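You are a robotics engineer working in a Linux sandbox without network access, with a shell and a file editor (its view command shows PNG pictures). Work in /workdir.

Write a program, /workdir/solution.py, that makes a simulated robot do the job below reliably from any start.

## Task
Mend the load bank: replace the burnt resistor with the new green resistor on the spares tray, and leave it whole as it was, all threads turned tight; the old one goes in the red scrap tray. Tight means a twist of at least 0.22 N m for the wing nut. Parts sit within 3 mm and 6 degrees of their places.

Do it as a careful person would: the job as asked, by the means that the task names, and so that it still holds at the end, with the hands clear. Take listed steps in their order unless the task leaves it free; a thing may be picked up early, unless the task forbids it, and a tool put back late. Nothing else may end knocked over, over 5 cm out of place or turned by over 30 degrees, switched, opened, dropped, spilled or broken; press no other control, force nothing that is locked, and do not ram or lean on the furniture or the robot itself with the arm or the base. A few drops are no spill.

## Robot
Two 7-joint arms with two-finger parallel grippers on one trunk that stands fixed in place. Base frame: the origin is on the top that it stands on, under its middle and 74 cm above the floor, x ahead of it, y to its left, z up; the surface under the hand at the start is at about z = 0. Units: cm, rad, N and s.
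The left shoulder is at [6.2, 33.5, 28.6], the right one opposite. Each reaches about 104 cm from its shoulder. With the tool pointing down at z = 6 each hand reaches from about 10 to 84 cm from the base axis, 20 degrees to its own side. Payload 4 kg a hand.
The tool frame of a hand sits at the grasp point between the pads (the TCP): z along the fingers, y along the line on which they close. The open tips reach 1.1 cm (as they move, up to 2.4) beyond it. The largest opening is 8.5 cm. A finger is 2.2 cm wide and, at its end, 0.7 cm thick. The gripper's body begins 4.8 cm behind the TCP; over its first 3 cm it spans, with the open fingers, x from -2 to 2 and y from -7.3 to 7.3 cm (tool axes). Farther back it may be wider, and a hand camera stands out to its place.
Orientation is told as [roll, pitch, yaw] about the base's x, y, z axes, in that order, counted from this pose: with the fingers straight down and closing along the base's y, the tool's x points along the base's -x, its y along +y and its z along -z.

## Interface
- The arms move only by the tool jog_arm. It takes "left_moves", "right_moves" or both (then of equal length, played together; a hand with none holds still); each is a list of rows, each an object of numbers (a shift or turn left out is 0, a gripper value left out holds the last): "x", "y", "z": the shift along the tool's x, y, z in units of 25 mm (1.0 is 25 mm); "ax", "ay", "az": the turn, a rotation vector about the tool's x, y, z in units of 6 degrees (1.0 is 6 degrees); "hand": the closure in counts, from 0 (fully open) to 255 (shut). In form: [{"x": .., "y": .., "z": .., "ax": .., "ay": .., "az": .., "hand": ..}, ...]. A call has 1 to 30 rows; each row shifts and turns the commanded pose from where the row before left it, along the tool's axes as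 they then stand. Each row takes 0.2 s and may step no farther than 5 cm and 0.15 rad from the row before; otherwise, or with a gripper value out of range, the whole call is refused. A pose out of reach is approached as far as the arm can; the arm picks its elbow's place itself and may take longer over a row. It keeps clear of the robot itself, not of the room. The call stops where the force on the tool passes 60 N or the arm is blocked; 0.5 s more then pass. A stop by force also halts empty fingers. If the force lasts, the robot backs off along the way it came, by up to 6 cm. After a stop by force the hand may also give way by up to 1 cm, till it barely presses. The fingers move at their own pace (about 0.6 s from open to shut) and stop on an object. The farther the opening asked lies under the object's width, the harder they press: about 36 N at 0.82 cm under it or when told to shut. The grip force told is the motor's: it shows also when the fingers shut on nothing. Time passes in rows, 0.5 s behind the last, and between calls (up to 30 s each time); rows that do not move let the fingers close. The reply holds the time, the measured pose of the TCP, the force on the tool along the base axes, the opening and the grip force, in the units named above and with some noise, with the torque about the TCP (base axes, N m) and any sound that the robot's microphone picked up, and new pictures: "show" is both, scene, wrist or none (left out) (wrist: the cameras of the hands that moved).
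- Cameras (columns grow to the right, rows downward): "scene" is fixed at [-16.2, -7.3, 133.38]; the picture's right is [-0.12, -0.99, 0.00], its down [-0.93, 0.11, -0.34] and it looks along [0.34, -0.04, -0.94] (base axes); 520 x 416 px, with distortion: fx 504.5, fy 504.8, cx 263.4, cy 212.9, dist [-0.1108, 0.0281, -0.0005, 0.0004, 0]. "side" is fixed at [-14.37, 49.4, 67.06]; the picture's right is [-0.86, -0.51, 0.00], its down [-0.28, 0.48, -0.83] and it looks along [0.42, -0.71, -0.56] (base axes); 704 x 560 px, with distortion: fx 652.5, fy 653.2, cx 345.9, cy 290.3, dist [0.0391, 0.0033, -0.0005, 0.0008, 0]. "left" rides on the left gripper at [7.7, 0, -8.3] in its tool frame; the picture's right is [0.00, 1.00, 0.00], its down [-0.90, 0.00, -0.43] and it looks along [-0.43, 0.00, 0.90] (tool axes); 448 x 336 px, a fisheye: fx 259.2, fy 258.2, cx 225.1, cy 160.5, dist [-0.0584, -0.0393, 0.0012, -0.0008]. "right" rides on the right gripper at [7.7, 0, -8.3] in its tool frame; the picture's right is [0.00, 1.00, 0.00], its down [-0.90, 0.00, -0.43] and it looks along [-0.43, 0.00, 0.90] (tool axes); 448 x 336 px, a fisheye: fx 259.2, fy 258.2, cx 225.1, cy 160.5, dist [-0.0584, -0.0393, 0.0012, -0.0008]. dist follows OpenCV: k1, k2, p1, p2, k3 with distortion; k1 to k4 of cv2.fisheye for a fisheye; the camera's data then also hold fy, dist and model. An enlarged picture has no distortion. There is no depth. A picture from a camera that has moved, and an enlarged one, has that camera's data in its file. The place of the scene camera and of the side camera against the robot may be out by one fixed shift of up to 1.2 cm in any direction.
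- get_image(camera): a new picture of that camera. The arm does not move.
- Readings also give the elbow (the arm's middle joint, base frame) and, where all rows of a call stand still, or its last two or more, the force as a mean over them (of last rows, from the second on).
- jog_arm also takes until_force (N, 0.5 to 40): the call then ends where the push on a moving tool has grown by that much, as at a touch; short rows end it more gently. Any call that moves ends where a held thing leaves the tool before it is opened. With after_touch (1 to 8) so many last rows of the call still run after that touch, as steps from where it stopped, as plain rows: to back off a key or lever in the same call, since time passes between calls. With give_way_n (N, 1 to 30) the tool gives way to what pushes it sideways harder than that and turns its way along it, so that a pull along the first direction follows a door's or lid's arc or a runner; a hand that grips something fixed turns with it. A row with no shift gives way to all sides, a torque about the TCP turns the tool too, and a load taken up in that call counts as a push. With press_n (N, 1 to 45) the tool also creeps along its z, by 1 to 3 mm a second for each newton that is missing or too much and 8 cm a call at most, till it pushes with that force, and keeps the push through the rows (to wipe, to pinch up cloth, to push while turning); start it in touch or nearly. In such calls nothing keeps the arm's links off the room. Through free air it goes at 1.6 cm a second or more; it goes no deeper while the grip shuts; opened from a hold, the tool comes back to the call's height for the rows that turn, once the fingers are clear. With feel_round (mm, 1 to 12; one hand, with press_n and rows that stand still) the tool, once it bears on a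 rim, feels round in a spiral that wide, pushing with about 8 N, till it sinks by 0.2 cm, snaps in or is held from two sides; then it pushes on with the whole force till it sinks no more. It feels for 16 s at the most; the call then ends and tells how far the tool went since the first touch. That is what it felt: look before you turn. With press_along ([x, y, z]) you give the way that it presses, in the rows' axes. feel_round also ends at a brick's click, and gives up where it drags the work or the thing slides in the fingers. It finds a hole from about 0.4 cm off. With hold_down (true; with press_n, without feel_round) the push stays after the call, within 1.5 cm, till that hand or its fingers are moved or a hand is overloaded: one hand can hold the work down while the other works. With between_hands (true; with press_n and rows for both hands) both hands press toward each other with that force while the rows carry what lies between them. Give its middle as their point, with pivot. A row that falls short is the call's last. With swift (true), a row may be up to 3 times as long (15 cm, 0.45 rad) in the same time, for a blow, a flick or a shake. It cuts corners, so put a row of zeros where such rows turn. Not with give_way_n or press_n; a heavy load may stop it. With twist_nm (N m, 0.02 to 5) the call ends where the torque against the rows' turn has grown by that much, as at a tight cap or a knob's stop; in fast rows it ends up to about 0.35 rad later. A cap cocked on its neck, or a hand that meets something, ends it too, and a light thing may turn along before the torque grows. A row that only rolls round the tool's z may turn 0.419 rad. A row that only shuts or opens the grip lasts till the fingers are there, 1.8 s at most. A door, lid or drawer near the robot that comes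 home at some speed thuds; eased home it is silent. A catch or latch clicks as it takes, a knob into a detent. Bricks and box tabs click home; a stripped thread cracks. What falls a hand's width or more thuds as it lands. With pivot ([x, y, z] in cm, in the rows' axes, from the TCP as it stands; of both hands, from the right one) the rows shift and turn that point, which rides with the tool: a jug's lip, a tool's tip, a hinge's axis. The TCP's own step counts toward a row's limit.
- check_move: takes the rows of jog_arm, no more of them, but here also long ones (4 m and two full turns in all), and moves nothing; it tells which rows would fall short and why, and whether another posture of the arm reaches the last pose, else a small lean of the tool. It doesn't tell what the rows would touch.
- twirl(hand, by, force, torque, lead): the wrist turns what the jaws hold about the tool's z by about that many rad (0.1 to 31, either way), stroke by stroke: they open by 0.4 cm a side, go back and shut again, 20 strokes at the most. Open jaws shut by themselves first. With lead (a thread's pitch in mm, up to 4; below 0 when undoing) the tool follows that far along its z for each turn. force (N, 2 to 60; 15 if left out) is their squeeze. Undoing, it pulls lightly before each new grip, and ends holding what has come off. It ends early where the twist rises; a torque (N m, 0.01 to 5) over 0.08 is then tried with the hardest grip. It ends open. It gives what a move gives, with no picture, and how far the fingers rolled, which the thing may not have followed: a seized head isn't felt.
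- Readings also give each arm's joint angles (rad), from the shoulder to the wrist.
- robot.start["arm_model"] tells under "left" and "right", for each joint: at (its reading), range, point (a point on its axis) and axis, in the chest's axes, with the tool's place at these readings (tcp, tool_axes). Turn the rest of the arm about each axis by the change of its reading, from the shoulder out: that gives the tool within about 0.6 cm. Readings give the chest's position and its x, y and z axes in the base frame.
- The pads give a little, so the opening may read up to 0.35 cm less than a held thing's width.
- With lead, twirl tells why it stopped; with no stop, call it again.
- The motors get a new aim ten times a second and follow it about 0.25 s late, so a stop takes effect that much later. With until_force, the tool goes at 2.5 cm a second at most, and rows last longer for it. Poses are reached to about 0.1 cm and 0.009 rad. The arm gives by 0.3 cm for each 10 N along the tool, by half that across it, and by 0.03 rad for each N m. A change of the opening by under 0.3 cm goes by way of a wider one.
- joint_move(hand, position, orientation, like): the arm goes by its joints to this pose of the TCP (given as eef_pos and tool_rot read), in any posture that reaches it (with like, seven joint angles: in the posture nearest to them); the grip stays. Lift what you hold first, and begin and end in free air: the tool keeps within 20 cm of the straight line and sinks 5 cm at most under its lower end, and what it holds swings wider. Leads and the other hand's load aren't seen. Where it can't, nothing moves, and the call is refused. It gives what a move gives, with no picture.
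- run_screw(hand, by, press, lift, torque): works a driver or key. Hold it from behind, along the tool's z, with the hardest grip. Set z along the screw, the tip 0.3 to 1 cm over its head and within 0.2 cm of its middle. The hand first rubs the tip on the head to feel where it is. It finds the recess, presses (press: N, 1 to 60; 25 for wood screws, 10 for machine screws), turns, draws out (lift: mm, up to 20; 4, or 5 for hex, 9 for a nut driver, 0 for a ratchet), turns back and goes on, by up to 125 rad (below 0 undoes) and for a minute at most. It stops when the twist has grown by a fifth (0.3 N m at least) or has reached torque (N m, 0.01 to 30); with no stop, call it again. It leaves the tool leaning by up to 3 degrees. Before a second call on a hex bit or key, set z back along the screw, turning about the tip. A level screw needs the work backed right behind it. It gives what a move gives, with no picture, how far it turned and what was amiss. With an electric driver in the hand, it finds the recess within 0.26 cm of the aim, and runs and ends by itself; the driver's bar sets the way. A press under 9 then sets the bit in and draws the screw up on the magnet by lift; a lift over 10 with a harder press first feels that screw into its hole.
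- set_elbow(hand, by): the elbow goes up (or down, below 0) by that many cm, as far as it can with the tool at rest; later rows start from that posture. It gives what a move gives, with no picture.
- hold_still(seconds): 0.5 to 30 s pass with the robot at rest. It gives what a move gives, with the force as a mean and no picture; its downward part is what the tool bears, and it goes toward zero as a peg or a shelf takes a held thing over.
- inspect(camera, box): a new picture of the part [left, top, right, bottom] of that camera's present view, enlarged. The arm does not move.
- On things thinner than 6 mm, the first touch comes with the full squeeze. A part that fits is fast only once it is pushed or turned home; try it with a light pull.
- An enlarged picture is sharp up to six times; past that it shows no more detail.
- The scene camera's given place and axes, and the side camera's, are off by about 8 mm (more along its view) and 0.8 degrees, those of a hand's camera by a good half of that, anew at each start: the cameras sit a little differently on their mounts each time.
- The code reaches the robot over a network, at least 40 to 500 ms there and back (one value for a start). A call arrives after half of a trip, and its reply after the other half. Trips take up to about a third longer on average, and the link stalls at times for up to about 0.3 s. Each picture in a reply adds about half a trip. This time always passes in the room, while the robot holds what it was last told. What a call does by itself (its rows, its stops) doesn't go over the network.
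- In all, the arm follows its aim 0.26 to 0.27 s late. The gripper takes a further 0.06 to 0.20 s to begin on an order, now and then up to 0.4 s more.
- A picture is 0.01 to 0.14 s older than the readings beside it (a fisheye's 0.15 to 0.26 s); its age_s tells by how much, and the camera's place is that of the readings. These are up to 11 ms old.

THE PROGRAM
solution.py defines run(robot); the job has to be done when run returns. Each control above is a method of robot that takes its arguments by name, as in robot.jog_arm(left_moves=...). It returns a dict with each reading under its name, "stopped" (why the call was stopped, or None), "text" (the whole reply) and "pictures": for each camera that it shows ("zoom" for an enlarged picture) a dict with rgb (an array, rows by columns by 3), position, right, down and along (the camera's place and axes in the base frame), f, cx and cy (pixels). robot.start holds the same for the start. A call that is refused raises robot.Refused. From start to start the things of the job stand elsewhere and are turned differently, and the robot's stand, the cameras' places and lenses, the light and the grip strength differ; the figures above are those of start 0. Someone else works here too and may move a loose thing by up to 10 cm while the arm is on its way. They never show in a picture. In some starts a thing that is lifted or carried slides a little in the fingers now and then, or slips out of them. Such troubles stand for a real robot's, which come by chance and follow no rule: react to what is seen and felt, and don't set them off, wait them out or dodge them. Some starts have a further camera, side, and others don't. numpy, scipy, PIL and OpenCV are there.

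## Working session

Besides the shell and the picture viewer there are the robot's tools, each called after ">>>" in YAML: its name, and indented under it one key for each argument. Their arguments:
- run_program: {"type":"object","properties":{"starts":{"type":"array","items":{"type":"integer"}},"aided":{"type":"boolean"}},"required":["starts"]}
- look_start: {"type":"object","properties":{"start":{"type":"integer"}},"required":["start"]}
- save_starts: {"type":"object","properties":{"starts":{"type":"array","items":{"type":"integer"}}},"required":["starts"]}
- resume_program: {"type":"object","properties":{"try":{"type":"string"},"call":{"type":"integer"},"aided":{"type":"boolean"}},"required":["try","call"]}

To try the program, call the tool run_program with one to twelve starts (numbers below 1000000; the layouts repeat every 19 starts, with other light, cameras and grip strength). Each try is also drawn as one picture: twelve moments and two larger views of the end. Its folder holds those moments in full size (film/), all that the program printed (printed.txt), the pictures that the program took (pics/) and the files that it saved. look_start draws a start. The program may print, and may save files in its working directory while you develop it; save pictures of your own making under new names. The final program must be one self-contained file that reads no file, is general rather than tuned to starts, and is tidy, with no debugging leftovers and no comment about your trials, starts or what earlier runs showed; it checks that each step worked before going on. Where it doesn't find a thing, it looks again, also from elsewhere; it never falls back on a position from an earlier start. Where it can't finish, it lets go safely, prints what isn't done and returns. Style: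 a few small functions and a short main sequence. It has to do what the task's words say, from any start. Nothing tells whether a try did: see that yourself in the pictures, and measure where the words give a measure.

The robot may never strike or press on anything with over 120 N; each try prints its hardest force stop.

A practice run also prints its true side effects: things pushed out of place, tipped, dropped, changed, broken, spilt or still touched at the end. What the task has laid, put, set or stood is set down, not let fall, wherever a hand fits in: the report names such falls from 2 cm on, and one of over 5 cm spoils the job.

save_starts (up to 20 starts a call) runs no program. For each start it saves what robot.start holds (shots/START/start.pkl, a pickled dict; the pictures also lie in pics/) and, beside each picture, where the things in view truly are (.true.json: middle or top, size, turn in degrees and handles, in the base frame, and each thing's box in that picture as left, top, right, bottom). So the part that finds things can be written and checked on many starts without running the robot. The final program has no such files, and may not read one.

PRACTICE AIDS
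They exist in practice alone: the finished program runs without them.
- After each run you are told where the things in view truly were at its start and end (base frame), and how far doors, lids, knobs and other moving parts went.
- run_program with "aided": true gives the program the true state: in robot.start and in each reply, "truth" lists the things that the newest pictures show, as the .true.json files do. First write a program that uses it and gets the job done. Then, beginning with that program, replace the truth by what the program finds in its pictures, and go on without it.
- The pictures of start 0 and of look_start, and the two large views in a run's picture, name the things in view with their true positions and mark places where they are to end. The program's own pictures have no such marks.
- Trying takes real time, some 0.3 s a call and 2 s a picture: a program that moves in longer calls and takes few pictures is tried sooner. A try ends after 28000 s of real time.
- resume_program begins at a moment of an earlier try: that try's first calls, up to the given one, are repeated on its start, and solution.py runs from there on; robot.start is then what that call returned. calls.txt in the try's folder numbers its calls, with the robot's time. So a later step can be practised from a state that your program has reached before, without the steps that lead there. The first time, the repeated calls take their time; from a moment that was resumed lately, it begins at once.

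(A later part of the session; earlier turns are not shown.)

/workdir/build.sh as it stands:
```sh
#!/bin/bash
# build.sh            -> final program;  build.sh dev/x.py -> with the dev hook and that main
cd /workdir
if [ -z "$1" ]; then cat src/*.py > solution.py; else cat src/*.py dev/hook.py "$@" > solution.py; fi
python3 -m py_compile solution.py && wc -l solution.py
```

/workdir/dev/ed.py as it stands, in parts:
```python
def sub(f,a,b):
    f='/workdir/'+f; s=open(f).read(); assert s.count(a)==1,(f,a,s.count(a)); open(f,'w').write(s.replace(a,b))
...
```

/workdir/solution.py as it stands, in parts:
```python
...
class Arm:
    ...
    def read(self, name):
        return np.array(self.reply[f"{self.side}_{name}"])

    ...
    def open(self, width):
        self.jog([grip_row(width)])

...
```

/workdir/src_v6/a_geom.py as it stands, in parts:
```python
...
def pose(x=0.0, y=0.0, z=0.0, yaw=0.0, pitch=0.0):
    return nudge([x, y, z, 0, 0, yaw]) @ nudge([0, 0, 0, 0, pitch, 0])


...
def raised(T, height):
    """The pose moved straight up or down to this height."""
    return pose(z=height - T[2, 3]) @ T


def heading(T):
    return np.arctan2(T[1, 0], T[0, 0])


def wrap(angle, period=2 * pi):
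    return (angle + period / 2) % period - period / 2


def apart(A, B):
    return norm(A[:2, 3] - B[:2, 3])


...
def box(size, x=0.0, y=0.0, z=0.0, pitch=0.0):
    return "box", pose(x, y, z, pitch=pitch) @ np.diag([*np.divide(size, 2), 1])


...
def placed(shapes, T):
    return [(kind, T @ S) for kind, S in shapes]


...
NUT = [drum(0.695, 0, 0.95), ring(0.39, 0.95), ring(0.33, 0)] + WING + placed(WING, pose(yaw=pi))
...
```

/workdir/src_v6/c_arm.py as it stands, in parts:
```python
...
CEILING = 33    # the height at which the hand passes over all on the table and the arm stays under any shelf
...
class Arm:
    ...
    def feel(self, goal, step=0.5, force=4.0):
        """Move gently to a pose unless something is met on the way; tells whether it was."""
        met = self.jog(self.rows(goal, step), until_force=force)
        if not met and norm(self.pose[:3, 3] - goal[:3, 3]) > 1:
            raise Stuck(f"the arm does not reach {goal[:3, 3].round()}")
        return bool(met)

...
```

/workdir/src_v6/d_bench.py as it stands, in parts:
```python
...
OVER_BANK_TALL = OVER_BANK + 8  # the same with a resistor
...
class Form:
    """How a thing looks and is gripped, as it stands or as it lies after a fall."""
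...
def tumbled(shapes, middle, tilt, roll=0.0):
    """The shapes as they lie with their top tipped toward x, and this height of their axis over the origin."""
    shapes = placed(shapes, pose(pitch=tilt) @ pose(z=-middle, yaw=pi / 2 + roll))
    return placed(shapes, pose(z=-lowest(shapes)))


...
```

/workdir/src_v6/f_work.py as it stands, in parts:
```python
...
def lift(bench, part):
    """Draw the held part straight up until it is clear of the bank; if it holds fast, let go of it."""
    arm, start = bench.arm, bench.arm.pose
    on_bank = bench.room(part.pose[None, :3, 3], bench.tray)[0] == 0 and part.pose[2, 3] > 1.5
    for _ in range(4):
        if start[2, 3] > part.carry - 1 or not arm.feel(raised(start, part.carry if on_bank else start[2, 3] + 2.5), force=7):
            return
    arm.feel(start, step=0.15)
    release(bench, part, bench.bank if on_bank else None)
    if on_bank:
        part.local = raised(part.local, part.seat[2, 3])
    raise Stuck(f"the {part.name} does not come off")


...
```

```bash
cd /workdir && ./build.sh && awk 'length > 120 {print FILENAME": "FNR": "length}' src/*.py; python3 -m pyflakes solution.py 2>&1 | head; cat dev/hook.py; cat dev/gl.sh; cat dev/lg.sh; ls dev; ls runs/023_start115
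```

```text
1371 solution.py
src/a_geom.py: 88: 123
src/d_bench.py: 79: 126
src/d_bench.py: 148: 121
src/e_find.py: 136: 126
src/e_find.py: 162: 128
src/e_find.py: 208: 134
src/f_work.py: 61: 126
src/f_work.py: 114: 123
python3.13: No module named pyflakes


# ================= DEV HOOK
import pickle, time, traceback
np.set_printoptions(precision=2, suppress=True, linewidth=220)
_S=dict(f=None,n=0,b=None,depth=0,view=None,truth=None,t0=time.time())
def log(*a):
    if _S['f'] is None: _S['f']=open('log.txt','a')
    print(*a,file=_S['f'],flush=True)
def desc(T): return 'None' if T is None else f"{T[:3,3]} y{np.degrees(heading(T)):.1f} t{np.degrees(T[:2,2]).round(1)}"
def _t(): return _S['b'].arm.reply['t'] if _S['b'] else 0
def _state(b):
    ix=lambda h: None if h is None else 'arm' if h is b.arm else b.parts.index(h)
    return dict(forms=[p.forms.index(p.form) if p.form in p.forms else dict(vars(p.form)) for p in b.parts],parts=[(ix(p.holder),p.local,p.seat) for p in b.parts],mount=b.arm.mount,clutter=b.clutter)
_bi=Bench.__init__
def _binit(self,robot): _bi(self,robot); _S['b']=self
Bench.__init__=_binit
_jog=Arm.jog
def _j(a,rows,**o):
    try: return _jog(a,rows,**o)
    finally:
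        r=a.reply
        if 'feel_round' in o: log('   FR',[l for l in r['text'].split('\n') if ':' not in l[:24] or 'feel' in l or 'felt' in l])
        if o or r['stopped'] or abs(r[a.side+'_moment'][2])>.1 or 'out of reach' in r['text'] or (rows and 'hand' in rows[0]) or len(rows)>2:
            log(f"  {r['t']} {a.side[0]}jog{len(rows)} {o or ''} {desc(a.pose)} F={a.read('force')} Mz={a.read('moment')[2]} w={a.read('grip_width')} {(r['stopped'] or '')[:90]}{' OUT' if 'out of reach' in r['text'] else ''} {[l for l in r['text'].split(chr(10)) if 'sound' in l.lower() or 'hear' in l.lower()] or ''}")
Arm.jog=_j
def _keep(name,tag):
    f=getattr(Arm,name)
    def g(a,*x):
        v=f(a,*x); _S['n']+=1; _S['view']=_S['n']
        lens=dict(v.lens,rgb=cv2.imencode('.png',v.lens['rgb'])[1])
        pickle.dump(dict(pic=lens,truth=a.reply.get('truth'),tool=v.tool,w=a.read('grip_width'),state=_state(_S['b']),t=a.reply['t'],by=traceback.extract_stack(limit=2)[0].name),open(f"v{_S['n']:03d}.pkl",'wb'))
        return v
    setattr(Arm,name,g)
_keep('look','z'); _keep('glance','g')
_settle=Arm.settle
def _s(a,goal,point=(0,0,0),**k):
    t=a.reply['t']; _settle(a,goal,point,**k); log(f"  {a.reply['t']} settle {a.reply['t']-t:.1f}s miss {apply(a.pose,point)-apply(goal,point)} F={a.read('force')}")
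Arm.settle=_s
_un=Arm.unwind
def _u(a):
    log('  unwind from',a.read('joint angles')); _un(a); log('  ',a.reply['t'],'unwound',a.read('joint angles'),desc(a.pose))
Arm.unwind=_u
_tw=Arm.twist
def _w(a):
    m=_tw(a); log(f"  twist {m:.3f} wound {np.degrees(a.wound(a.pose)):.1f}"); return m
Arm.twist=_w
_fit=fit
def fit(shapes,T,views,slack,*a,**k):
    R=_fit(shapes,T,views,slack,*a,**k); by=traceback.extract_stack(limit=3)
    by=[f.name for f in traceback.extract_stack()[:-1] if f.name[0]!='<' and f.name!='best_fit'][-1]
    log(f"   fit v{_S['view']} {by} n{len(shapes)} seen {R[1]:.2f} d {desc(inv(T)@R[0])}"); return R
def _true(part):
    T=_S['b'].arm.reply.get('truth') or []; out=''
    for p in (part,_S['b'].bank):
        if p is None or not p.found: continue
        c=[t for t in T if p.name.replace('new','green') in t['name'] and 'centre' in t and 'leaf' not in t['name']]
        if c:
            t=min(c,key=lambda t:norm(t['centre']-apply(p.pose,[0,0,p.size[2]/2]))); out+=f" {p.name[:9]} {t['centre']} y{t['yaw']} t{t.get('tilt')}"
    return out
def _trace(name):
    f=globals()[name]
    def g(bench,*a,**k):
        part=a[0] if a and isinstance(a[0],Part) else None; c=time.process_time()
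        tag=f"{name} {part.name if part else ''}"
        if name not in QUIET: log(f"{_t()} > {tag}")
        before=part.pose if part is not None and part.local is not None else None
        try: r=f(bench,*a,**k)
        except Stuck as e:
            if not hasattr(e,'told'): e.told=1; log(f"{_t()} STUCK in {tag}: {e}",_true(part))
            raise
        if name in('lower','stroke','sight_held','release','tighten','mount','grasp'): log(f"   true {name}",_true(part))
        if name in QUIET or name in('seek',):
            log(f"{_t()} = {tag} -> {desc(r) if isinstance(r,np.ndarray) else r}",*(['form',part.forms.index(part.form) if part.form in part.forms else 'tmp','at',desc(part.pose),'d',desc(inv(before)@part.pose) if before is not None else '']+(['local',desc(part.local)] if part.holder else []) if part is not None and part.local is not None else []),f"cpu {time.process_time()-c:.1f}")
        return r
    g.__name__=name; globals()[name]=g
QUIET=('examine','identify','sight_seated','sight_held','choose_grip','lower','stroke')
for _n in QUIET+('survey','seek','grasp','lift','park','mount','unscrew','run_down','tighten','set_aside','scrap','install','screw_on','release','recover','tip_back','find_dropped','clamp','withdraw'):
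    if _n in globals(): _trace(_n)
_run=run
def run(robot):
    try: _run(robot)
    except Exception: log(traceback.format_exc()); print('FAILED',traceback.format_exc()[-300:])
    b=_S['b']; log('END',_t(),f"real {time.time()-_S['t0']:.0f} cpu {time.process_time():.0f}"); print('END',_t())
grep -E "DROPPED|STUCK|> tip_back|= identify|^END|Trace" $1/log.txt | awk '/DROPPED|CYCLE|STUCK/{s=1} s' | sed -E 's/ load bank .*//; s/ d cpu/ cpu/; s/ceramic bush|ceramic b/bush/g; s/new resistor|new resis/tube/g; s/clamp bar/bar/g; s/wing nut/nut/g; s/the part slipped out of the fingers.*/slip/; s/ cpu .*//' | grep -v ": slip" | awk '{k=$0; sub(/^[0-9.]+ /,"",k); if(k!=p) print; p=k}' | W=${W:-170} bash dev/lg.sh
sed -E 's/ +/ /g; s/\[ /[/g; s/ \]/]/g; s/t\[-?0\. -?0\.\]//g; s/-0\. /0 /g; s/0\. /0 /g;s/-?0\.\]/0]/g; s/([ [-])0\./\1./g' "$@" | cut -c1-${W:-200}
__pycache__
aided_v1.py
drops.py
e1.py
e2.py
e3.py
e4.py
e5.py
ed.py
empty.py
exp1.py
exp2.py
exp3.py
exp4.py
g.py
gl.sh
gym.py
hook.py
lg.sh
lib.py
logonly.py
montage.py
mount0.pkl
mount12.pkl
mount13.pkl
mount19.pkl
mount30.pkl
mount31.pkl
mount33.pkl
mount34.pkl
mount37.pkl
pk.py
slips.py
t1.py
t10.py
t11.py
t12.py
t13.py
t2.py
t20.py
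t21.py
t22.py
t23.py
t24.py
t25.py
t26.py
t27.py
t28.py
t29.py
t3.py
t30.py
t31.py
t32.py
t33.py
t34.py
t35.py
t36.py
t37.py
t38.py
t39.py
t4.py
t40.py
t41.py
t42.py
t43.py
t44.py
t5.py
t6.py
t7.py
t8.py
t9.py
vt.py
calls.txt
film
film.png
log.txt
pics
printed.txt
solution.py
v001.pkl
v002.pkl
v003.pkl
v004.pkl
v005.pkl
v006.pkl
v007.pkl
v008.pkl
v009.pkl
v010.pkl
v011.pkl
v012.pkl
v013.pkl
v014.pkl
v015.pkl
v016.pkl
v017.pkl
v018.pkl
v019.pkl
v020.pkl
v021.pkl
v022.pkl
v023.pkl
v024.pkl
v025.pkl
v026.pkl
v027.pkl
v028.pkl
v029.pkl
v030.pkl
v031.pkl
v032.pkl
v033.pkl
v034.pkl
v035.pkl
v036.pkl
v037.pkl
v038.pkl
v039.pkl
v040.pkl
v041.pkl
v042.pkl
v043.pkl
v044.pkl
v045.pkl
v046.pkl
v047.pkl
v048.pkl
v049.pkl
v050.pkl
v051.pkl
v052.pkl
v053.pkl
v054.pkl
v055.pkl
v056.pkl
v057.pkl
v058.pkl
v059.pkl
v060.pkl
v061.pkl
v062.pkl
v063.pkl
v064.pkl
v065.pkl
v066.pkl
v067.pkl
v068.pkl
v069.pkl
v070.pkl
v071.pkl
v072.pkl
v073.pkl
v074.pkl
v075.pkl
v076.pkl
v077.pkl
v078.pkl
v079.pkl
v080.pkl
v081.pkl
v082.pkl
v083.pkl
v084.pkl
v085.pkl
v086.pkl
v087.pkl
v088.pkl
v089.pkl
v090.pkl
v091.pkl
v092.pkl
v093.pkl
v094.pkl
v095.pkl
v096.pkl
v097.pkl
v098.pkl
v099.pkl
v100.pkl
v101.pkl
```

```bash
cd /workdir && cat dev/ed.py && cat > /tmp/unused.py <<'E'
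import ast,re,collections
s=open('solution.py').read(); t=ast.parse(s)
names=collections.Counter(re.findall(r'[A-Za-z_]\w*',s))
for n in ast.walk(t):
    if isinstance(n,(ast.FunctionDef,ast.ClassDef)) and names[n.name]<2: print('def',n.name)
    if isinstance(n,ast.FunctionDef):
        loads={x.id for x in ast.walk(n) if isinstance(x,ast.Name) and isinstance(x.ctx,ast.Load)}
        for x in ast.walk(n):
            if isinstance(x,ast.Name) and isinstance(x.ctx,ast.Store) and x.id not in loads and x.id!='_': print('local',n.name,x.id)
        for a in n.args.args:
            if a.arg not in loads: print('arg',n.name,a.arg)
    if isinstance(n,ast.Attribute) and isinstance(n.ctx,ast.Store) and names[n.attr]<2: print('attr',n.attr)
for n in t.body:
    if isinstance(n,ast.Assign):
        for x in ast.walk(n.targets[0]):
            if isinstance(x,ast.Name) and names[x.id]<2: print('const',x.id)
E
python3 /tmp/unused.py; awk 'length > 120 {print FILENAME": "FNR": "$0}' src/*.py
```

```text
def sub(f,a,b):
    f='/workdir/'+f; s=open(f).read(); assert s.count(a)==1,(f,a,s.count(a)); open(f,'w').write(s.replace(a,b))
def cut(f,a,z,b):
    f='/workdir/'+f; s=open(f).read(); i=s.index(a); j=s.index(z,i) if z else len(s); open(f,'w').write(s[:i]+b+s[j:])
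local search score
local search score
def __getattr__
src/a_geom.py: 88: TRAY = [wall for s in (-1, 1) for wall in (box((17, 0.5, 3.5), 0, s * 5.75, 1.75), box((0.5, 11, 3.5), s * 8.25, 0, 1.75))]
src/d_bench.py: 79:     fallen = [Form(tumbled(NUT, 1.4, *rest), [], 2 * pi, [pose(z=2.25)], 3.5, 5.4, OVER_BANK_TALL, tip=1.05, makeshift=anyhow)
src/d_bench.py: 148:         return part.shapes + [s for other in self.parts if other.holder is part for s in placed(other.body, other.local)]
src/e_find.py: 136:         return apart(before, part.pose) < 1.5 and abs(wrap(heading(part.pose) - heading(before), part.period or 2 * pi)) < 0.3
src/e_find.py: 162:     slides = [pose(z=-1.5 - drop, pitch=pitch) @ pose(z=1.5) for drop in (0, 0.8, 1.6) for pitch in (0, -0.25, 0.25, -0.5, 0.5)]
src/e_find.py: 208:     for turn, x, y, z in ((0, 4, 0, CEILING), (-1.6, 0, 7, 27), (-1.6, 0, -7, 27), (0, -4, 0, 24), (1.6, 0, 7, 27), (1.6, 0, -7, 27)):
src/f_work.py: 61:         if start[2, 3] > part.carry - 1 or not arm.feel(raised(start, part.carry if on_bank else start[2, 3] + 2.5), force=7):
src/f_work.py: 114:         to_bank, to_shoulder = (norm((bench.mat - p)[:, :2], axis=1) for p in (bench.bank.pose[:3, 3], bench.arm.shoulder))
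```

```bash
cd /workdir && cat > /tmp/e.py <<'E'
import sys; sys.path.insert(0,'dev')
from ed import *
sub('src/a_geom.py','''TRAY = [wall for s in (-1, 1) for wall in (box((17, 0.5, 3.5), 0, s * 5.75, 1.75), box((0.5, 11, 3.5), s * 8.25, 0, 1.75))]''',
'''TRAY = [wall for side in (-1, 1)
        for wall in (box((17, 0.5, 3.5), 0, side * 5.75, 1.75), box((0.5, 11, 3.5), side * 8.25, 0, 1.75))]''')
sub('src/d_bench.py','''    fallen = [Form(tumbled(NUT, 1.4, *rest), [], 2 * pi, [pose(z=2.25)], 3.5, 5.4, OVER_BANK_TALL, tip=1.05, makeshift=anyhow)
''','''    fallen = [Form(tumbled(NUT, 1.4, *rest), [], 2 * pi, [pose(z=2.25)], 3.5, 5.4, OVER_BANK_TALL,
                   tip=1.05, makeshift=anyhow)
''')
sub('src/d_bench.py','''        return part.shapes + [s for other in self.parts if other.holder is part for s in placed(other.body, other.local)]
''','''        riders = [other for other in self.parts if other.holder is part]
        return part.shapes + [shape for other in riders for shape in placed(other.body, other.local)]
''')
sub('src/e_find.py','''        return apart(before, part.pose) < 1.5 and abs(wrap(heading(part.pose) - heading(before), part.period or 2 * pi)) < 0.3
''','''        turn = wrap(heading(part.pose) - heading(before), part.period or 2 * pi)
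        return apart(before, part.pose) < 1.5 and abs(turn) < 0.3
''')
sub('src/e_find.py','''    slides = [pose(z=-1.5 - drop, pitch=pitch) @ pose(z=1.5) for drop in (0, 0.8, 1.6) for pitch in (0, -0.25, 0.25, -0.5, 0.5)]
''','''    slides = [pose(z=-1.5 - drop, pitch=pitch) @ pose(z=1.5)
              for drop in (0, 0.8, 1.6) for pitch in (0, -0.25, 0.25, -0.5, 0.5)]
''')
sub('src/e_find.py','''    for turn, x, y, z in ((0, 4, 0, CEILING), (-1.6, 0, 7, 27), (-1.6, 0, -7, 27), (0, -4, 0, 24), (1.6, 0, 7, 27), (1.6, 0, -7, 27)):
''','''    for turn, x, y, z in ((0, 4, 0, CEILING), (-1.6, 0, 7, 27), (-1.6, 0, -7, 27),
                          (0, -4, 0, 24), (1.6, 0, 7, 27), (1.6, 0, -7, 27)):
''')
sub('src/f_work.py','''    for _ in range(4):
        if start[2, 3] > part.carry - 1 or not arm.feel(raised(start, part.carry if on_bank else start[2, 3] + 2.5), force=7):
''','''    clear = raised(start, part.carry if on_bank else start[2, 3] + 2.5)
    for _ in range(4):
        if start[2, 3] > part.carry - 1 or not arm.feel(clear, force=7):
''')
sub('src/f_work.py','''        to_bank, to_shoulder = (norm((bench.mat - p)[:, :2], axis=1) for p in (bench.bank.pose[:3, 3], bench.arm.shoulder))
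''','''        to_bank = norm((bench.mat - bench.bank.pose[:3, 3])[:, :2], axis=1)
        to_shoulder = norm((bench.mat - bench.arm.shoulder)[:, :2], axis=1)
''')
E
python3 /tmp/e.py && ./build.sh dev/empty.py; awk 'length > 120 {print FILENAME": "FNR": "$0}' src/*.py
```

```text
1463 solution.py
```

>>> run_program:
  starts: [131,132,133,134,135,136,137,138,139,140,141,142]
  aided: true

```text
start 131: the program ran to its end; ended at 1080 s after 481 calls; force stops 0; side effects: none; picture: runs/024_start131/film.png
truly, at the start (base frame, cm): load bank base middle [30.6, -6.5, 8.4], turned -77.0 degrees; ceramic bush middle [29.6, -2.4, 2.2], turned -77.0 degrees; green resistor middle [28.9, -2.6, 7.9], turned -77.0 degrees; ceramic bush middle [29.6, -2.4, 13.6], turned -77.0 degrees; ceramic bush middle [31.5, -10.6, 2.2], turned -77.0 degrees; green resistor middle [18.7, -7.7, 5.5], turned 23.0 degrees; ceramic bush middle [31.5, -10.6, 13.6], turned -77.0 degrees; clamp bar middle [30.6, -6.5, 15.0], turned -77.0 degrees; wing nut middle [29.6, -2.4, 16.4], turned -77.0 degrees; wing nut middle [31.5, -10.6, 16.4], turned -77.0 degrees; burnt resistor middle [30.8, -10.8, 7.9], turned -77.0 degrees; red scrap tray inside top [19.2, 25.8, 0.5], turned -97.0 degrees; load bank leaflet middle [53.0, -1.0, 13.3], turned -90.0 degrees; green banana plug middle [47.2, 24.6, 1.2], turned -90.0 degrees; green banana plug middle [47.2, 28.6, 1.2], turned -90.0 degrees; black banana plug middle [47.2, 32.2, 1.2], turned -90.0 degrees
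truly, at the end (base frame, cm): load bank base middle [30.8, -6.4, 8.4], turned -78.0 degrees; ceramic bush middle [29.9, -2.3, 2.2], turned -78.0 degrees; green resistor middle [29.2, -2.4, 7.9], turned -78.0 degrees; ceramic bush middle [29.9, -2.3, 13.6], turned -78.0 degrees; ceramic bush middle [31.7, -10.5, 2.2], turned -78.0 degrees; green resistor middle [31.1, -10.7, 7.9], turned -77.0 degrees; ceramic bush middle [31.7, -10.5, 13.6], turned -78.0 degrees; clamp bar middle [30.7, -6.4, 15.0], turned -78.0 degrees; wing nut middle [29.9, -2.3, 16.4], turned 40.0 degrees; wing nut middle [31.7, -10.5, 16.4], turned -12.0 degrees; burnt resistor middle [18.5, 26.3, 6.0], turned -104.0 degrees; red scrap tray inside top [19.2, 25.8, 0.5], turned -97.0 degrees; load bank leaflet middle [53.0, -1.0, 13.3], turned -90.0 degrees; grey t-shirt middle [40.9, 61.0, 2.9]; red banana plug middle [47.2, 43.8, 1.2], turned -90.0 degrees; red banana plug middle [47.2, 39.8, 1.2], turned -90.0 degrees
END 1079.5

start 132: the program ran to its end; ended at 1110 s after 492 calls; force stops 0; side effects: none; picture: runs/024_start132/film.png
truly, at the start (base frame, cm): load bank base middle [19.4, -16.3, 8.4], turned -114.0 degrees; ceramic bush middle [21.2, -12.5, 2.2], turned -114.0 degrees; green resistor middle [20.5, -12.2, 7.9], turned -114.0 degrees; ceramic bush middle [21.1, -12.5, 13.6], turned -114.0 degrees; ceramic bush middle [17.7, -20.2, 2.2], turned -114.0 degrees; green resistor middle [30.8, -32.1, 5.5], turned 86.0 degrees; ceramic bush middle [17.7, -20.2, 13.6], turned -114.0 degrees; clamp bar middle [19.4, -16.3, 15.0], turned -114.0 degrees; wing nut middle [21.2, -12.5, 16.4], turned -114.0 degrees; wing nut middle [17.7, -20.2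, 16.4], turned -114.0 degrees; burnt resistor middle [17.1, -19.9, 7.9], turned -114.0 degrees; red scrap tray inside top [18.7, 8.4, 0.5], turned -61.0 degrees; load bank leaflet middle [53.6, -15.8, 13.3], turned -93.0 degrees; green banana plug middle [47.2, 9.6, 1.2], turned -90.0 degrees; green patch lead middle [57.7, 11.6, 0.8]; yellow banana plug middle [47.2, -45.6, 1.2], turned -90.0 degrees
truly, at the end (base frame, cm): load bank base middle [19.3, -16.3, 8.4], turned -115.0 degrees; ceramic bush middle [21.1, -12.5, 2.2], turned -115.0 degrees; green resistor middle [20.5, -12.2, 7.9], turned -115.0 degrees; ceramic bush middle [21.1, -12.5, 13.6], turned -115.0 degrees; ceramic bush middle [17.6, -20.1, 2.2], turned -115.0 degrees; green resistor middle [16.9, -19.8, 7.9], turned -116.0 degrees; ceramic bush middle [17.5, -20.1, 13.6], turned -113.0 degrees; clamp bar middle [19.3, -16.3, 15.0], turned -115.0 degrees; wing nut middle [21.1, -12.5, 16.4], turned 3.0 degrees; wing nut middle [17.6, -20.1, 16.4], turned -63.0 degrees; burnt resistor middle [18.3, 8.7, 6.0], turned -63.0 degrees; red scrap tray inside top [18.7, 8.4, 0.5], turned -61.0 degrees; grey t-shirt middle [40.9, 46.0, 2.9]; red scrap tray middle [18.7, 8.4, 1.8], turned -61.0 degrees; load bank leaflet middle [53.6, -15.8, 13.3], turned -93.0 degrees; red banana plug middle [47.2, 28.8, 1.2], turned -90.0 degrees
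the arm keeps its posture: it found no way there; nothing moved
END 1110.2

start 133: the program ran to its end; ended at 1242 s after 530 calls; force stops 0; side effects: none; picture: runs/024_start133/film.png
truly, at the start (base frame, cm): load bank base middle [27.6, -13.7, 8.4], turned -99.0 degrees; ceramic bush middle [28.3, -9.5, 2.2], turned -99.0 degrees; green resistor middle [27.6, -9.4, 7.9], turned -99.0 degrees; ceramic bush middle [28.3, -9.5, 13.6], turned -99.0 degrees; ceramic bush middle [27.0, -17.8, 2.2], turned -99.0 degrees; green resistor middle [12.4, -42.9, 5.5], turned -81.0 degrees; ceramic bush middle [27.0, -17.8, 13.6], turned -99.0 degrees; clamp bar middle [27.6, -13.7, 15.0], turned -99.0 degrees; wing nut middle [28.3, -9.5, 16.4], turned -99.0 degrees; wing nut middle [27.0, -17.8, 16.4], turned -99.0 degrees; burnt resistor middle [26.3, -17.7, 7.9], turned -99.0 degrees; red scrap tray inside top [21.6, 17.3, 0.5], turned -80.0 degrees; load bank leaflet middle [48.3, -10.9, 13.3], turned -91.0 degrees; green patch lead middle [52.7, 16.6, 0.8]; green banana plug middle [42.2, 14.6, 1.2], turned -90.0 degrees; green banana plug middle [42.2, 18.6, 1.2], turned -90.0 degrees
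truly, at the end (base frame, cm): load bank base middle [27.6, -13.6, 8.4], turned -99.0 degrees; ceramic bush middle [28.3, -9.5, 2.2], turned -99.0 degrees; green resistor middle [27.6, -9.4, 7.9], turned -99.0 degrees; ceramic bush middle [28.3, -9.5, 13.6], turned -99.0 degrees; ceramic bush middle [27.0, -17.7, 2.2], turned -99.0 degrees; green resistor middle [26.4, -17.6, 7.9], turned -101.0 degrees; ceramic bush middle [27.0, -17.7, 13.6], turned -101.0 degrees; clamp bar middle [27.6, -13.6, 15.0], turned -99.0 degrees; wing nut middle [28.3, -9.5, 16.4], turned 15.0 degrees; wing nut middle [27.0, -17.8, 16.4], turned -53.0 degrees; burnt resistor middle [21.6, 16.7, 6.0], turned -17.0 degrees; red scrap tray inside top [21.6, 17.3, 0.5], turned -80.0 degrees; grey t-shirt middle [35.9, 51.0, 2.9]; load bank leaflet middle [48.3, -10.9, 13.3], turned -91.0 degrees; red banana plug middle [42.2, 33.8, 1.2], turned -90.0 degrees; red banana plug middle [42.2, 29.8, 1.2], turned -90.0 degrees
install: the new resistor has slid in the fingers
END 1242.3

start 134: the program ran to its end; ended at 1210 s after 452 calls; force stops 0; side effects: none; picture: runs/024_start134/film.png
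truly, at the start (base frame, cm): load bank base middle [22.8, -11.7, 8.4], turned -90.0 degrees; ceramic bush middle [22.8, -7.5, 2.2], turned -90.0 degrees; green resistor middle [22.1, -7.5, 7.9], turned -90.0 degrees; ceramic bush middle [22.8, -7.5, 13.6], turned -90.0 degrees; ceramic bush middle [22.8, -15.9, 2.2], turned -90.0 degrees; green resistor middle [35.0, -48.5, 5.5], turned -18.0 degrees; ceramic bush middle [22.8, -15.9, 13.6], turned -90.0 degrees; clamp bar middle [22.8, -11.7, 15.0], turned -90.0 degrees; wing nut middle [22.8, -7.5, 16.4], turned -90.0 degrees; wing nut middle [22.8, -15.9, 16.4], turned -90.0 degrees; burnt resistor middle [22.1, -15.9, 7.9], turned -90.0 degrees; red scrap tray inside top [19.3, 12.6, 0.5], turned -61.0 degrees; yellow banana plug middle [47.2, -45.6, 1.2], turned -90.0 degrees; yellow banana plug middle [47.2, -41.6, 1.2], turned -90.0 degrees; blue banana plug middle [47.2, -49.2, 1.2], turned -90.0 degrees; blue banana plug middle [47.2, -53.2, 1.2], turned -90.0 degrees
truly, at the end (base frame, cm): load bank base middle [22.8, -11.7, 8.4], turned -90.0 degrees; ceramic bush middle [22.8, -7.5, 2.2], turned -90.0 degrees; green resistor middle [22.1, -7.5, 7.9], turned -90.0 degrees; ceramic bush middle [22.8, -7.5, 13.6], turned -90.0 degrees; ceramic bush middle [22.8, -15.9, 2.2], turned -90.0 degrees; green resistor middle [22.2, -15.9, 7.9], turned -90.0 degrees; ceramic bush middle [22.8, -15.9, 13.6], turned -90.0 degrees; clamp bar middle [22.8, -11.7, 15.0], turned -90.0 degrees; wing nut middle [22.8, -7.5, 16.4], turned 24.0 degrees; wing nut middle [22.8, -15.9, 16.4], turned -44.0 degrees; burnt resistor middle [18.5, 12.5, 6.0], turned -62.0 degrees; red scrap tray inside top [19.3, 12.6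, 0.5], turned -61.0 degrees; grey t-shirt middle [40.9, 46.0, 2.9]; red scrap tray middle [19.3, 12.6, 1.8], turned -61.0 degrees; load bank leaflet middle [53.0, -16.0, 13.3], turned -90.0 degrees; red banana plug middle [47.2, 28.8, 1.2], turned -90.0 degrees
END 1209.3

start 135: the program ran to its end; ended at 1163 s after 501 calls; force stops 0; side effects: none; picture: runs/024_start135/film.png
truly, at the start (base frame, cm): load bank base middle [16.3, -12.6, 8.4], turned -135.0 degrees; ceramic bush middle [19.3, -9.6, 2.2], turned -135.0 degrees; green resistor middle [18.8, -9.1, 7.9], turned -135.0 degrees; ceramic bush middle [19.3, -9.6, 13.6], turned -135.0 degrees; ceramic bush middle [13.4, -15.5, 2.2], turned -135.0 degrees; green resistor middle [24.8, -50.1, 5.5], turned -39.0 degrees; ceramic bush middle [13.4, -15.5, 13.6], turned -135.0 degrees; clamp bar middle [16.3, -12.6, 15.0], turned -135.0 degrees; wing nut middle [19.3, -9.6, 16.4], turned -135.0 degrees; wing nut middle [13.4, -15.5, 16.4], turned -135.0 degrees; burnt resistor middle [12.9, -15.0, 7.9], turned -135.0 degrees; red scrap tray inside top [24.7, 13.6, 0.5], turned -105.0 degrees; white banana plug middle [47.2, -56.8, 1.2], turned -90.0 degrees; blue banana plug middle [47.2, -53.2, 1.2], turned -90.0 degrees; white banana plug middle [47.2, -60.8, 1.2], turned -90.0 degrees; blue banana plug middle [47.2, -49.2, 1.2], turned -90.0 degrees
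truly, at the end (base frame, cm): load bank base middle [16.3, -12.5, 8.4], turned -135.0 degrees; ceramic bush middle [19.3, -9.6, 2.2], turned -135.0 degrees; green resistor middle [18.8, -9.1, 7.9], turned -135.0 degrees; ceramic bush middle [19.3, -9.6, 13.6], turned -135.0 degrees; ceramic bush middle [13.4, -15.5, 2.2], turned -135.0 degrees; green resistor middle [12.9, -15.1, 7.9], turned -134.0 degrees; ceramic bush middle [13.4, -15.5, 13.6], turned -134.0 degrees; clamp bar middle [16.4, -12.5, 15.0], turned -135.0 degrees; wing nut middle [19.3, -9.6, 16.4], turned 162.0 degrees; wing nut middle [13.4, -15.5, 16.4], turned 106.0 degrees; burnt resistor middle [25.2, 14.3, 6.0], turned 158.0 degrees; red scrap tray inside top [24.7, 13.6, 0.5], turned -105.0 degrees; grey t-shirt middle [40.9, 46.0, 2.9]; red scrap tray middle [24.7, 13.6, 1.8], turned -105.0 degrees; load bank leaflet middle [52.8, -15.9, 13.3], turned -86.0 degrees; red banana plug middle [47.2, 28.8, 1.2], turned -90.0 degrees
END 1162.8

start 136: the program ran to its end; ended at 1233 s after 500 calls; force stops 0; side effects: none; picture: runs/024_start136/film.png
truly, at the start (base frame, cm): load bank base middle [31.2, -13.8, 8.4], turned -35.0 degrees; ceramic bush middle [27.8, -11.4, 2.2], turned -35.0 degrees; green resistor middle [27.4, -11.9, 7.9], turned -35.0 degrees; ceramic bush middle [27.8, -11.4, 13.6], turned -35.0 degrees; ceramic bush middle [34.6, -16.2, 2.2], turned -35.0 degrees; green resistor middle [25.4, -40.1, 5.5], turned -42.0 degrees; ceramic bush middle [34.6, -16.2, 13.6], turned -35.0 degrees; clamp bar middle [31.2, -13.8, 15.0], turned -35.0 degrees; wing nut middle [27.8, -11.4, 16.4], turned -35.0 degrees; wing nut middle [34.6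, -16.2, 16.4], turned -35.0 degrees; burnt resistor middle [34.2, -16.8, 7.9], turned -35.0 degrees; red scrap tray inside top [21.6, 24.3, 0.5], turned -74.0 degrees; load bank leaflet middle [53.0, -6.0, 13.3], turned -90.0 degrees; green banana plug middle [47.2, 19.6, 1.2], turned -90.0 degrees; green patch lead middle [57.7, 21.6, 0.8]; green banana plug middle [47.2, 23.6, 1.2], turned -90.0 degrees
truly, at the end (base frame, cm): load bank base middle [31.1, -13.9, 8.4], turned -36.0 degrees; ceramic bush middle [27.7, -11.4, 2.2], turned -36.0 degrees; green resistor middle [27.3, -12.0, 7.9], turned -36.0 degrees; ceramic bush middle [27.7, -11.4, 13.6], turned -36.0 degrees; ceramic bush middle [34.5, -16.3, 2.2], turned -37.0 degrees; green resistor middle [34.2, -16.9, 7.9], turned -37.0 degrees; ceramic bush middle [34.6, -16.3, 13.6], turned -37.0 degrees; clamp bar middle [31.2, -13.9, 15.0], turned -35.0 degrees; wing nut middle [27.7, -11.4, 16.4], turned -49.0 degrees; wing nut middle [34.5, -16.3, 16.4], turned -39.0 degrees; burnt resistor middle [21.1, 23.9, 6.0], turned -57.0 degrees; red scrap tray inside top [21.6, 24.3, 0.5], turned -74.0 degrees; grey t-shirt middle [40.9, 56.0, 2.9]; load bank leaflet middle [53.0, -6.0, 13.3], turned -90.0 degrees; spares tray middle [24.5, -30.0, 1.1], turned -90.0 degrees; red banana plug middle [47.2, 38.8, 1.2], turned -90.0 degrees
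install: the fingers do not hold the clamp bar
END 1232.8

start 137: the program ran to its end; ended at 1081 s after 490 calls; force stops 0; side effects: none; picture: runs/024_start137/film.png
truly, at the start (base frame, cm): load bank base middle [28.2, -17.2, 8.4], turned -108.0 degrees; ceramic bush middle [29.5, -13.2, 2.2], turned -108.0 degrees; green resistor middle [28.8, -13.0, 7.9], turned -108.0 degrees; ceramic bush middle [29.5, -13.2, 13.6], turned -108.0 degrees; ceramic bush middle [26.9, -21.2, 2.2], turned -108.0 degrees; green resistor middle [26.0, -49.3, 5.5], turned 153.0 degrees; ceramic bush middle [26.9, -21.2, 13.6], turned -108.0 degrees; clamp bar middle [28.2, -17.2, 15.0], turned -108.0 degrees; wing nut middle [29.5, -13.2, 16.4], turned -108.0 degrees; wing nut middle [26.9, -21.2, 16.4], turned -108.0 degrees; burnt resistor middle [26.2, -21.0, 7.9], turned -108.0 degrees; red scrap tray inside top [23.5, 15.7, 0.5], turned -120.0 degrees; load bank leaflet middle [53.0, -16.0, 13.3], turned -90.0 degrees; green banana plug middle [47.2, 9.6, 1.2], turned -90.0 degrees; green patch lead middle [57.7, 11.6, 0.8]; green banana plug middle [47.2, 13.6, 1.2], turned -90.0 degrees
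truly, at the end (base frame, cm): load bank base middle [28.2, -17.2, 8.4], turned -109.0 degrees; ceramic bush middle [29.5, -13.2, 2.2], turned -109.0 degrees; green resistor middle [28.9, -13.0, 7.9], turned -109.0 degrees; ceramic bush middle [29.5, -13.2, 13.6], turned -109.0 degrees; ceramic bush middle [26.8, -21.2, 2.2], turned -109.0 degrees; green resistor middle [26.1, -20.9, 7.9], turned -109.0 degrees; ceramic bush middle [26.8, -21.2, 13.6], turned -109.0 degrees; clamp bar middle [28.1, -17.1, 15.0], turned 71.0 degrees; wing nut middle [29.6, -13.2, 16.4], turned -109.0 degrees; wing nut middle [26.8, -21.2, 16.4], turned 33.0 degrees; burnt resistor middle [23.4, 15.2, 6.0], turned -20.0 degrees; red scrap tray inside top [23.5, 15.7, 0.5], turned -120.0 degrees; grey t-shirt middle [40.9, 46.0, 2.9]; load bank leaflet middle [53.0, -16.0, 13.3], turned -90.0 degrees; red banana plug middle [47.2, 28.8, 1.2], turned -90.0 degrees; spares tray middle [18.5, -38.2, 1.1], turned -96.0 degrees
END 1081.1

start 138: the program ran to its end; ended at 1184 s after 489 calls; force stops 0; side effects: none; picture: runs/024_start138/film.png
truly, at the start (base frame, cm): load bank base middle [26.8, -5.0, 8.4], turned -67.0 degrees; ceramic bush middle [25.2, -1.1, 2.2], turned -67.0 degrees; green resistor middle [24.5, -1.4, 7.9], turned -67.0 degrees; ceramic bush middle [25.2, -1.1, 13.6], turned -67.0 degrees; ceramic bush middle [28.5, -8.9, 2.2], turned -67.0 degrees; green resistor middle [28.5, -23.9, 5.5], turned 172.0 degrees; ceramic bush middle [28.5, -8.9, 13.6], turned -67.0 degrees; clamp bar middle [26.8, -5.0, 15.0], turned -67.0 degrees; wing nut middle [25.2, -1.1, 16.4], turned -67.0 degrees; wing nut middle [28.5, -8.9, 16.4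], turned -67.0 degrees; burnt resistor middle [27.8, -9.1, 7.9], turned -67.0 degrees; red scrap tray inside top [25.8, 17.7, 0.5], turned -112.0 degrees; green banana plug middle [47.2, 14.6, 1.2], turned -90.0 degrees; green banana plug middle [47.2, 18.6, 1.2], turned -90.0 degrees; load bank leaflet middle [53.0, -11.0, 13.3], turned -90.0 degrees; black banana plug middle [47.2, 22.2, 1.2], turned -90.0 degrees
truly, at the end (base frame, cm): load bank base middle [27.0, -5.0, 8.4], turned -69.0 degrees; ceramic bush middle [25.5, -1.1, 2.2], turned -69.0 degrees; green resistor middle [24.8, -1.3, 7.9], turned -68.0 degrees; ceramic bush middle [25.5, -1.0, 13.6], turned -68.0 degrees; ceramic bush middle [28.5, -8.8, 2.2], turned -68.0 degrees; green resistor middle [27.9, -9.1, 7.9], turned -68.0 degrees; ceramic bush middle [28.6, -8.9, 13.6], turned -68.0 degrees; clamp bar middle [27.0, -5.0, 15.0], turned -69.0 degrees; wing nut middle [25.5, -1.1, 16.4], turned 54.0 degrees; wing nut middle [28.5, -8.9, 16.4], turned -75.0 degrees; burnt resistor middle [25.7, 17.1, 6.0], turned -22.0 degrees; red scrap tray inside top [25.8, 17.7, 0.5], turned -112.0 degrees; grey t-shirt middle [40.9, 51.0, 2.9]; red scrap tray middle [25.8, 17.7, 1.8], turned -112.0 degrees; load bank leaflet middle [53.0, -11.0, 13.3], turned -90.0 degrees; red banana plug middle [47.2, 33.8, 1.2], turned -90.0 degrees
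END 1184.3

start 139: the program ran to its end; ended at 1086 s after 458 calls; force stops 0; side effects: none; picture: runs/024_start139/film.png
truly, at the start (base frame, cm): load bank base middle [23.9, -12.3, 8.4], turned -68.0 degrees; ceramic bush middle [22.4, -8.4, 2.2], turned -68.0 degrees; green resistor middle [21.7, -8.6, 7.9], turned -68.0 degrees; ceramic bush middle [22.4, -8.4, 13.6], turned -68.0 degrees; ceramic bush middle [25.5, -16.2, 2.2], turned -68.0 degrees; green resistor middle [36.1, -39.4, 5.5], turned 75.0 degrees; ceramic bush middle [25.5, -16.2, 13.6], turned -68.0 degrees; clamp bar middle [23.9, -12.3, 15.0], turned -68.0 degrees; wing nut middle [22.4, -8.4, 16.4], turned -68.0 degrees; wing nut middle [25.5, -16.2, 16.4], turned -68.0 degrees; burnt resistor middle [24.8, -16.5, 7.9], turned -68.0 degrees; red scrap tray inside top [18.5, 14.9, 0.5], turned -91.0 degrees; load bank leaflet middle [53.0, -11.0, 13.3], turned -90.0 degrees; green banana plug middle [47.2, 14.6, 1.2], turned -90.0 degrees; yellow banana plug middle [47.2, -36.6, 1.2], turned -90.0 degrees; spares tray middle [22.4, -35.0, 1.1], turned -101.0 degrees
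truly, at the end (base frame, cm): load bank base middle [23.9, -12.3, 8.4], turned -69.0 degrees; ceramic bush middle [22.4, -8.4, 2.2], turned -68.0 degrees; green resistor middle [21.8, -8.6, 7.9], turned -68.0 degrees; ceramic bush middle [22.4, -8.4, 13.6], turned -68.0 degrees; ceramic bush middle [25.5, -16.2, 2.2], turned -68.0 degrees; green resistor middle [24.9, -16.4, 7.9], turned -68.0 degrees; ceramic bush middle [25.5, -16.2, 13.6], turned -68.0 degrees; clamp bar middle [24.0, -12.2, 15.0], turned -68.0 degrees; wing nut middle [22.4, -8.4, 16.4], turned 48.0 degrees; wing nut middle [25.5, -16.2, 16.4], turned -81.0 degrees; burnt resistor middle [18.3, 14.6, 6.0], turned -15.0 degrees; red scrap tray inside top [18.5, 14.9, 0.5], turned -91.0 degrees; grey t-shirt middle [40.9, 51.0, 2.9]; load bank leaflet middle [53.0, -11.0, 13.3], turned -90.0 degrees; red banana plug middle [47.2, 33.8, 1.2], turned -90.0 degrees; red scrap tray middle [18.5, 14.9, 1.8], turned -91.0 degrees
END 1086.3

start 140: the program ran to its end; ended at 1132 s after 488 calls; force stops 0; side effects: none; picture: runs/024_start140/film.png
truly, at the start (base frame, cm): load bank base middle [16.6, -12.6, 8.4], turned -120.0 degrees; ceramic bush middle [18.7, -9.0, 2.2], turned -120.0 degrees; green resistor middle [18.0, -8.6, 7.9], turned -120.0 degrees; ceramic bush middle [18.7, -9.0, 13.6], turned -120.0 degrees; ceramic bush middle [14.5, -16.3, 2.2], turned -120.0 degrees; green resistor middle [24.6, -28.5, 5.5], turned 118.0 degrees; ceramic bush middle [14.5, -16.3, 13.6], turned -120.0 degrees; clamp bar middle [16.6, -12.6, 15.0], turned -120.0 degrees; wing nut middle [18.7, -9.0, 16.4], turned -120.0 degrees; wing nut middle [14.5, -16.3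, 16.4], turned -120.0 degrees; burnt resistor middle [13.9, -15.9, 7.9], turned -120.0 degrees; red scrap tray inside top [23.8, 11.5, 0.5], turned -102.0 degrees; load bank leaflet middle [53.0, -16.0, 13.3], turned -90.0 degrees; white banana plug middle [47.2, -56.8, 1.2], turned -90.0 degrees; blue banana plug middle [47.2, -53.2, 1.2], turned -90.0 degrees; green banana plug middle [47.2, 9.6, 1.2], turned -90.0 degrees
truly, at the end (base frame, cm): load bank base middle [16.5, -12.6, 8.4], turned -120.0 degrees; ceramic bush middle [18.6, -8.9, 2.2], turned -119.0 degrees; green resistor middle [18.0, -8.6, 7.9], turned -119.0 degrees; ceramic bush middle [18.6, -8.9, 13.6], turned -119.0 degrees; ceramic bush middle [14.5, -16.2, 2.2], turned -119.0 degrees; green resistor middle [13.9, -15.9, 7.9], turned -119.0 degrees; ceramic bush middle [14.5, -16.3, 13.6], turned -120.0 degrees; clamp bar middle [16.6, -12.6, 15.0], turned -119.0 degrees; wing nut middle [18.6, -8.9, 16.4], turned 177.0 degrees; wing nut middle [14.4, -16.2, 16.4], turned 110.0 degrees; burnt resistor middle [24.0, 12.5, 6.0], turned 157.0 degrees; red scrap tray inside top [23.8, 11.5, 0.5], turned -102.0 degrees; grey t-shirt middle [40.9, 46.0, 2.9]; red scrap tray middle [23.8, 11.5, 1.8], turned -102.0 degrees; red banana plug middle [47.2, 28.8, 1.2], turned -90.0 degrees; load bank leaflet middle [53.0, -16.0, 13.3], turned -90.0 degrees
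END 1131.7

start 141: the program ran to its end; ended at 1499 s after 585 calls; force stops 0; side effects: none; picture: runs/024_start141/film.png
truly, at the start (base frame, cm): load bank base middle [20.8, -7.6, 8.4], turned -83.0 degrees; ceramic bush middle [20.3, -3.4, 2.2], turned -83.0 degrees; green resistor middle [19.6, -3.5, 7.9], turned -83.0 degrees; ceramic bush middle [20.3, -3.4, 13.6], turned -83.0 degrees; ceramic bush middle [21.4, -11.8, 2.2], turned -83.0 degrees; green resistor middle [25.3, -38.8, 5.5], turned -115.0 degrees; ceramic bush middle [21.4, -11.8, 13.6], turned -83.0 degrees; clamp bar middle [20.8, -7.6, 15.0], turned -83.0 degrees; wing nut middle [20.3, -3.4, 16.4], turned -83.0 degrees; wing nut middle [21.4, -11.8, 16.4], turned -83.0 degrees; burnt resistor middle [20.7, -11.8, 7.9], turned -83.0 degrees; red scrap tray inside top [20.7, 17.9, 0.5], turned -80.0 degrees; load bank leaflet middle [52.9, -5.5, 13.3], turned -92.0 degrees; green banana plug middle [47.2, 19.6, 1.2], turned -90.0 degrees; green banana plug middle [47.2, 23.6, 1.2], turned -90.0 degrees; black banana plug middle [47.2, 27.2, 1.2], turned -90.0 degrees
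truly, at the end (base frame, cm): load bank base middle [20.8, -7.6, 8.4], turned -82.0 degrees; ceramic bush middle [20.2, -3.4, 2.2], turned -82.0 degrees; green resistor middle [19.6, -3.5, 7.9], turned -82.0 degrees; ceramic bush middle [20.2, -3.4, 13.6], turned -82.0 degrees; ceramic bush middle [21.5, -11.7, 2.2], turned -82.0 degrees; green resistor middle [20.8, -11.8, 7.9], turned -82.0 degrees; ceramic bush middle [21.5, -11.8, 13.6], turned -82.0 degrees; clamp bar middle [20.9, -7.5, 15.0], turned -82.0 degrees; wing nut middle [20.2, -3.4, 16.4], turned 27.0 degrees; wing nut middle [21.4, -11.8, 16.4], turned -24.0 degrees; burnt resistor middle [20.6, 17.5, 6.0], turned -17.0 degrees; red scrap tray inside top [20.7, 17.9, 0.5], turned -80.0 degrees; grey t-shirt middle [40.9, 56.0, 2.9]; red banana plug middle [47.2, 38.8, 1.2], turned -90.0 degrees; red scrap tray middle [20.7, 17.9, 1.8], turned -80.0 degrees; red banana plug middle [47.2, 34.8, 1.2], turned -90.0 degrees
screw_on: the part slipped out of the fingers
screw_on: the fingers do not hold the wing nut
END 1498.7

start 142: the program ran to its end; ended at 1268 s after 503 calls; force stops 0; side effects: none; picture: runs/024_start142/film.png
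truly, at the start (base frame, cm): load bank base middle [22.7, -11.1, 8.4], turned -29.0 degrees; ceramic bush middle [19.0, -9.0, 2.2], turned -29.0 degrees; green resistor middle [18.7, -9.6, 7.9], turned -29.0 degrees; ceramic bush middle [19.0, -9.0, 13.6], turned -29.0 degrees; ceramic bush middle [26.4, -13.1, 2.2], turned -29.0 degrees; green resistor middle [37.6, -26.6, 5.5], turned -44.0 degrees; ceramic bush middle [26.4, -13.1, 13.6], turned -29.0 degrees; clamp bar middle [22.7, -11.1, 15.0], turned -29.0 degrees; wing nut middle [19.0, -9.0, 16.4], turned -29.0 degrees; wing nut middle [26.4, -13.1, 16.4], turned -29.0 degrees; burnt resistor middle [26.0, -13.8, 7.9], turned -29.0 degrees; red scrap tray inside top [23.6, 16.7, 0.5], turned -99.0 degrees; load bank leaflet middle [53.0, -11.0, 13.3], turned -90.0 degrees; yellow banana plug middle [47.2, -36.6, 1.2], turned -90.0 degrees; green banana plug middle [47.2, 14.6, 1.2], turned -90.0 degrees; yellow banana plug middle [47.2, -40.6, 1.2], turned -90.0 degrees
truly, at the end (base frame, cm): load bank base middle [22.7, -11.1, 8.4], turned -30.0 degrees; ceramic bush middle [19.1, -9.0, 2.2], turned -29.0 degrees; green resistor middle [18.7, -9.6, 7.9], turned -29.0 degrees; ceramic bush middle [19.1, -9.0, 13.6], turned -29.0 degrees; ceramic bush middle [26.3, -13.1, 2.2], turned -30.0 degrees; green resistor middle [26.0, -13.7, 7.9], turned -31.0 degrees; ceramic bush middle [26.4, -13.1, 13.6], turned -30.0 degrees; clamp bar middle [22.7, -11.1, 15.0], turned -29.0 degrees; wing nut middle [19.1, -9.0, 16.4], turned 38.0 degrees; wing nut middle [26.4, -13.2, 16.4], turned -107.0 degrees; burnt resistor middle [23.3, 16.3, 6.0], turned -18.0 degrees; red scrap tray inside top [23.6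, 16.7, 0.5], turned -99.0 degrees; grey t-shirt middle [40.9, 51.0, 2.9]; red banana plug middle [47.2, 33.8, 1.2], turned -90.0 degrees; spares tray middle [20.1, -33.3, 1.1], turned -69.0 degrees; load bank leaflet middle [53.0, -11.0, 13.3], turned -90.0 degrees
screw_on: the fingers do not hold the wing nut
END 1267.8
```

```bash
cd /workdir; for s in 133 136 141 142; do echo == $s; bash dev/gl.sh runs/024_start$s | head -20; done; for d in runs/024_*; do echo $d $(grep -E "twist" $d/log.txt | grep -v jog | awk '{print $2}' | tr '\n' ' ') $(grep -ci "crack\|thud" $d/log.txt); done
```

```text
== 133
647.2 STUCK in mount tube: the tube has slid in the fingers tube [25.4, -12.8, 23.9] y-99.0 t7
END 1242.3 real 2625
== 136
710.9 STUCK in grasp bar: the fingers do not hold the bar bar [34.5, 1.2, .5] y105.0 t0
734.5 = identify bar -> False
765.8 = identify bar -> True form 0 at [34.47 1.13 0] y-75.1  d 
END 1232.8 real 2618
== 141
745.5 = identify nut -> True form 3 at [31.36 -11.28 0] y165.1  d 
836.6 = identify nut -> True form 2 at [31.74 4.81 0] y51.8  d 
888.7 > tip_back nut
932.6 = identify nut -> True form 0 at [36.82 -6.95 0] y-23.9  d 
981.1 STUCK in grasp nut: the fingers do not hold the nut nut [32.6, -1.5, .9] y51.0 t0
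1008.4 = identify nut -> False
1051.0 = identify nut -> True form 0 at [38.41 1.24 0] y-1.8  d 
END 1498.7 real 2970
== 142
747.3 STUCK in grasp nut: the fingers do not hold the nut nut [32.4, 1.5, .9] y99.0 t0
771.7 = identify nut -> False
811.8 = identify nut -> True form 0 at [24.71 -.81 0] y49.5  d 
END 1267.8 real 2671
runs/024_start131 0.238 0.220 0.290 0.177 0.218 0.230 0.230 0.297 0.385 0
runs/024_start132 0.188 0.212 0.280 0.302 0.195 0.275 0.215 0.265 0.290 0.388 0
runs/024_start133 0.195 0.230 0.270 0.357 0.223 0.178 0.208 0.205 0.220 0.205 0.253 0.297 0.420 0
runs/024_start134 0.152 0.193 0.260 0.340 0.198 0.205 0.275 0.335 0.400 0
runs/024_start135 0.163 0.188 0.250 0.290 0.188 0.212 0.130 0.230 0.225 0.333 0.398 0
runs/024_start136 0.168 0.265 0.332 0.198 0.207 0.232 0.265 0.273 0.265 0.338 0.393 0
runs/024_start137 0.253 0.258 0.278 0.275 0.385 0.205 0.245 0.278 0.323 0.305 0
runs/024_start138 0.190 0.218 0.285 0.162 0.265 0.238 0.210 0.250 0.222 0.375 0.350 0
runs/024_start139 0.265 0.282 0.240 0.225 0.237 0.217 0.280 0.332 0.453 0
runs/024_start140 0.210 0.240 0.275 0.302 0.215 0.188 0.220 0.250 0.170 0.277 0.260 0.288 0.440 0
runs/024_start141 0.150 0.202 0.212 0.247 0.350 0.155 0.268 0.235 0.258 0.265 0.268 0.290 0.410 0
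runs/024_start142 0.160 0.160 0.265 0.258 0.340 0.135 0.255 0.290 0.422 0
```

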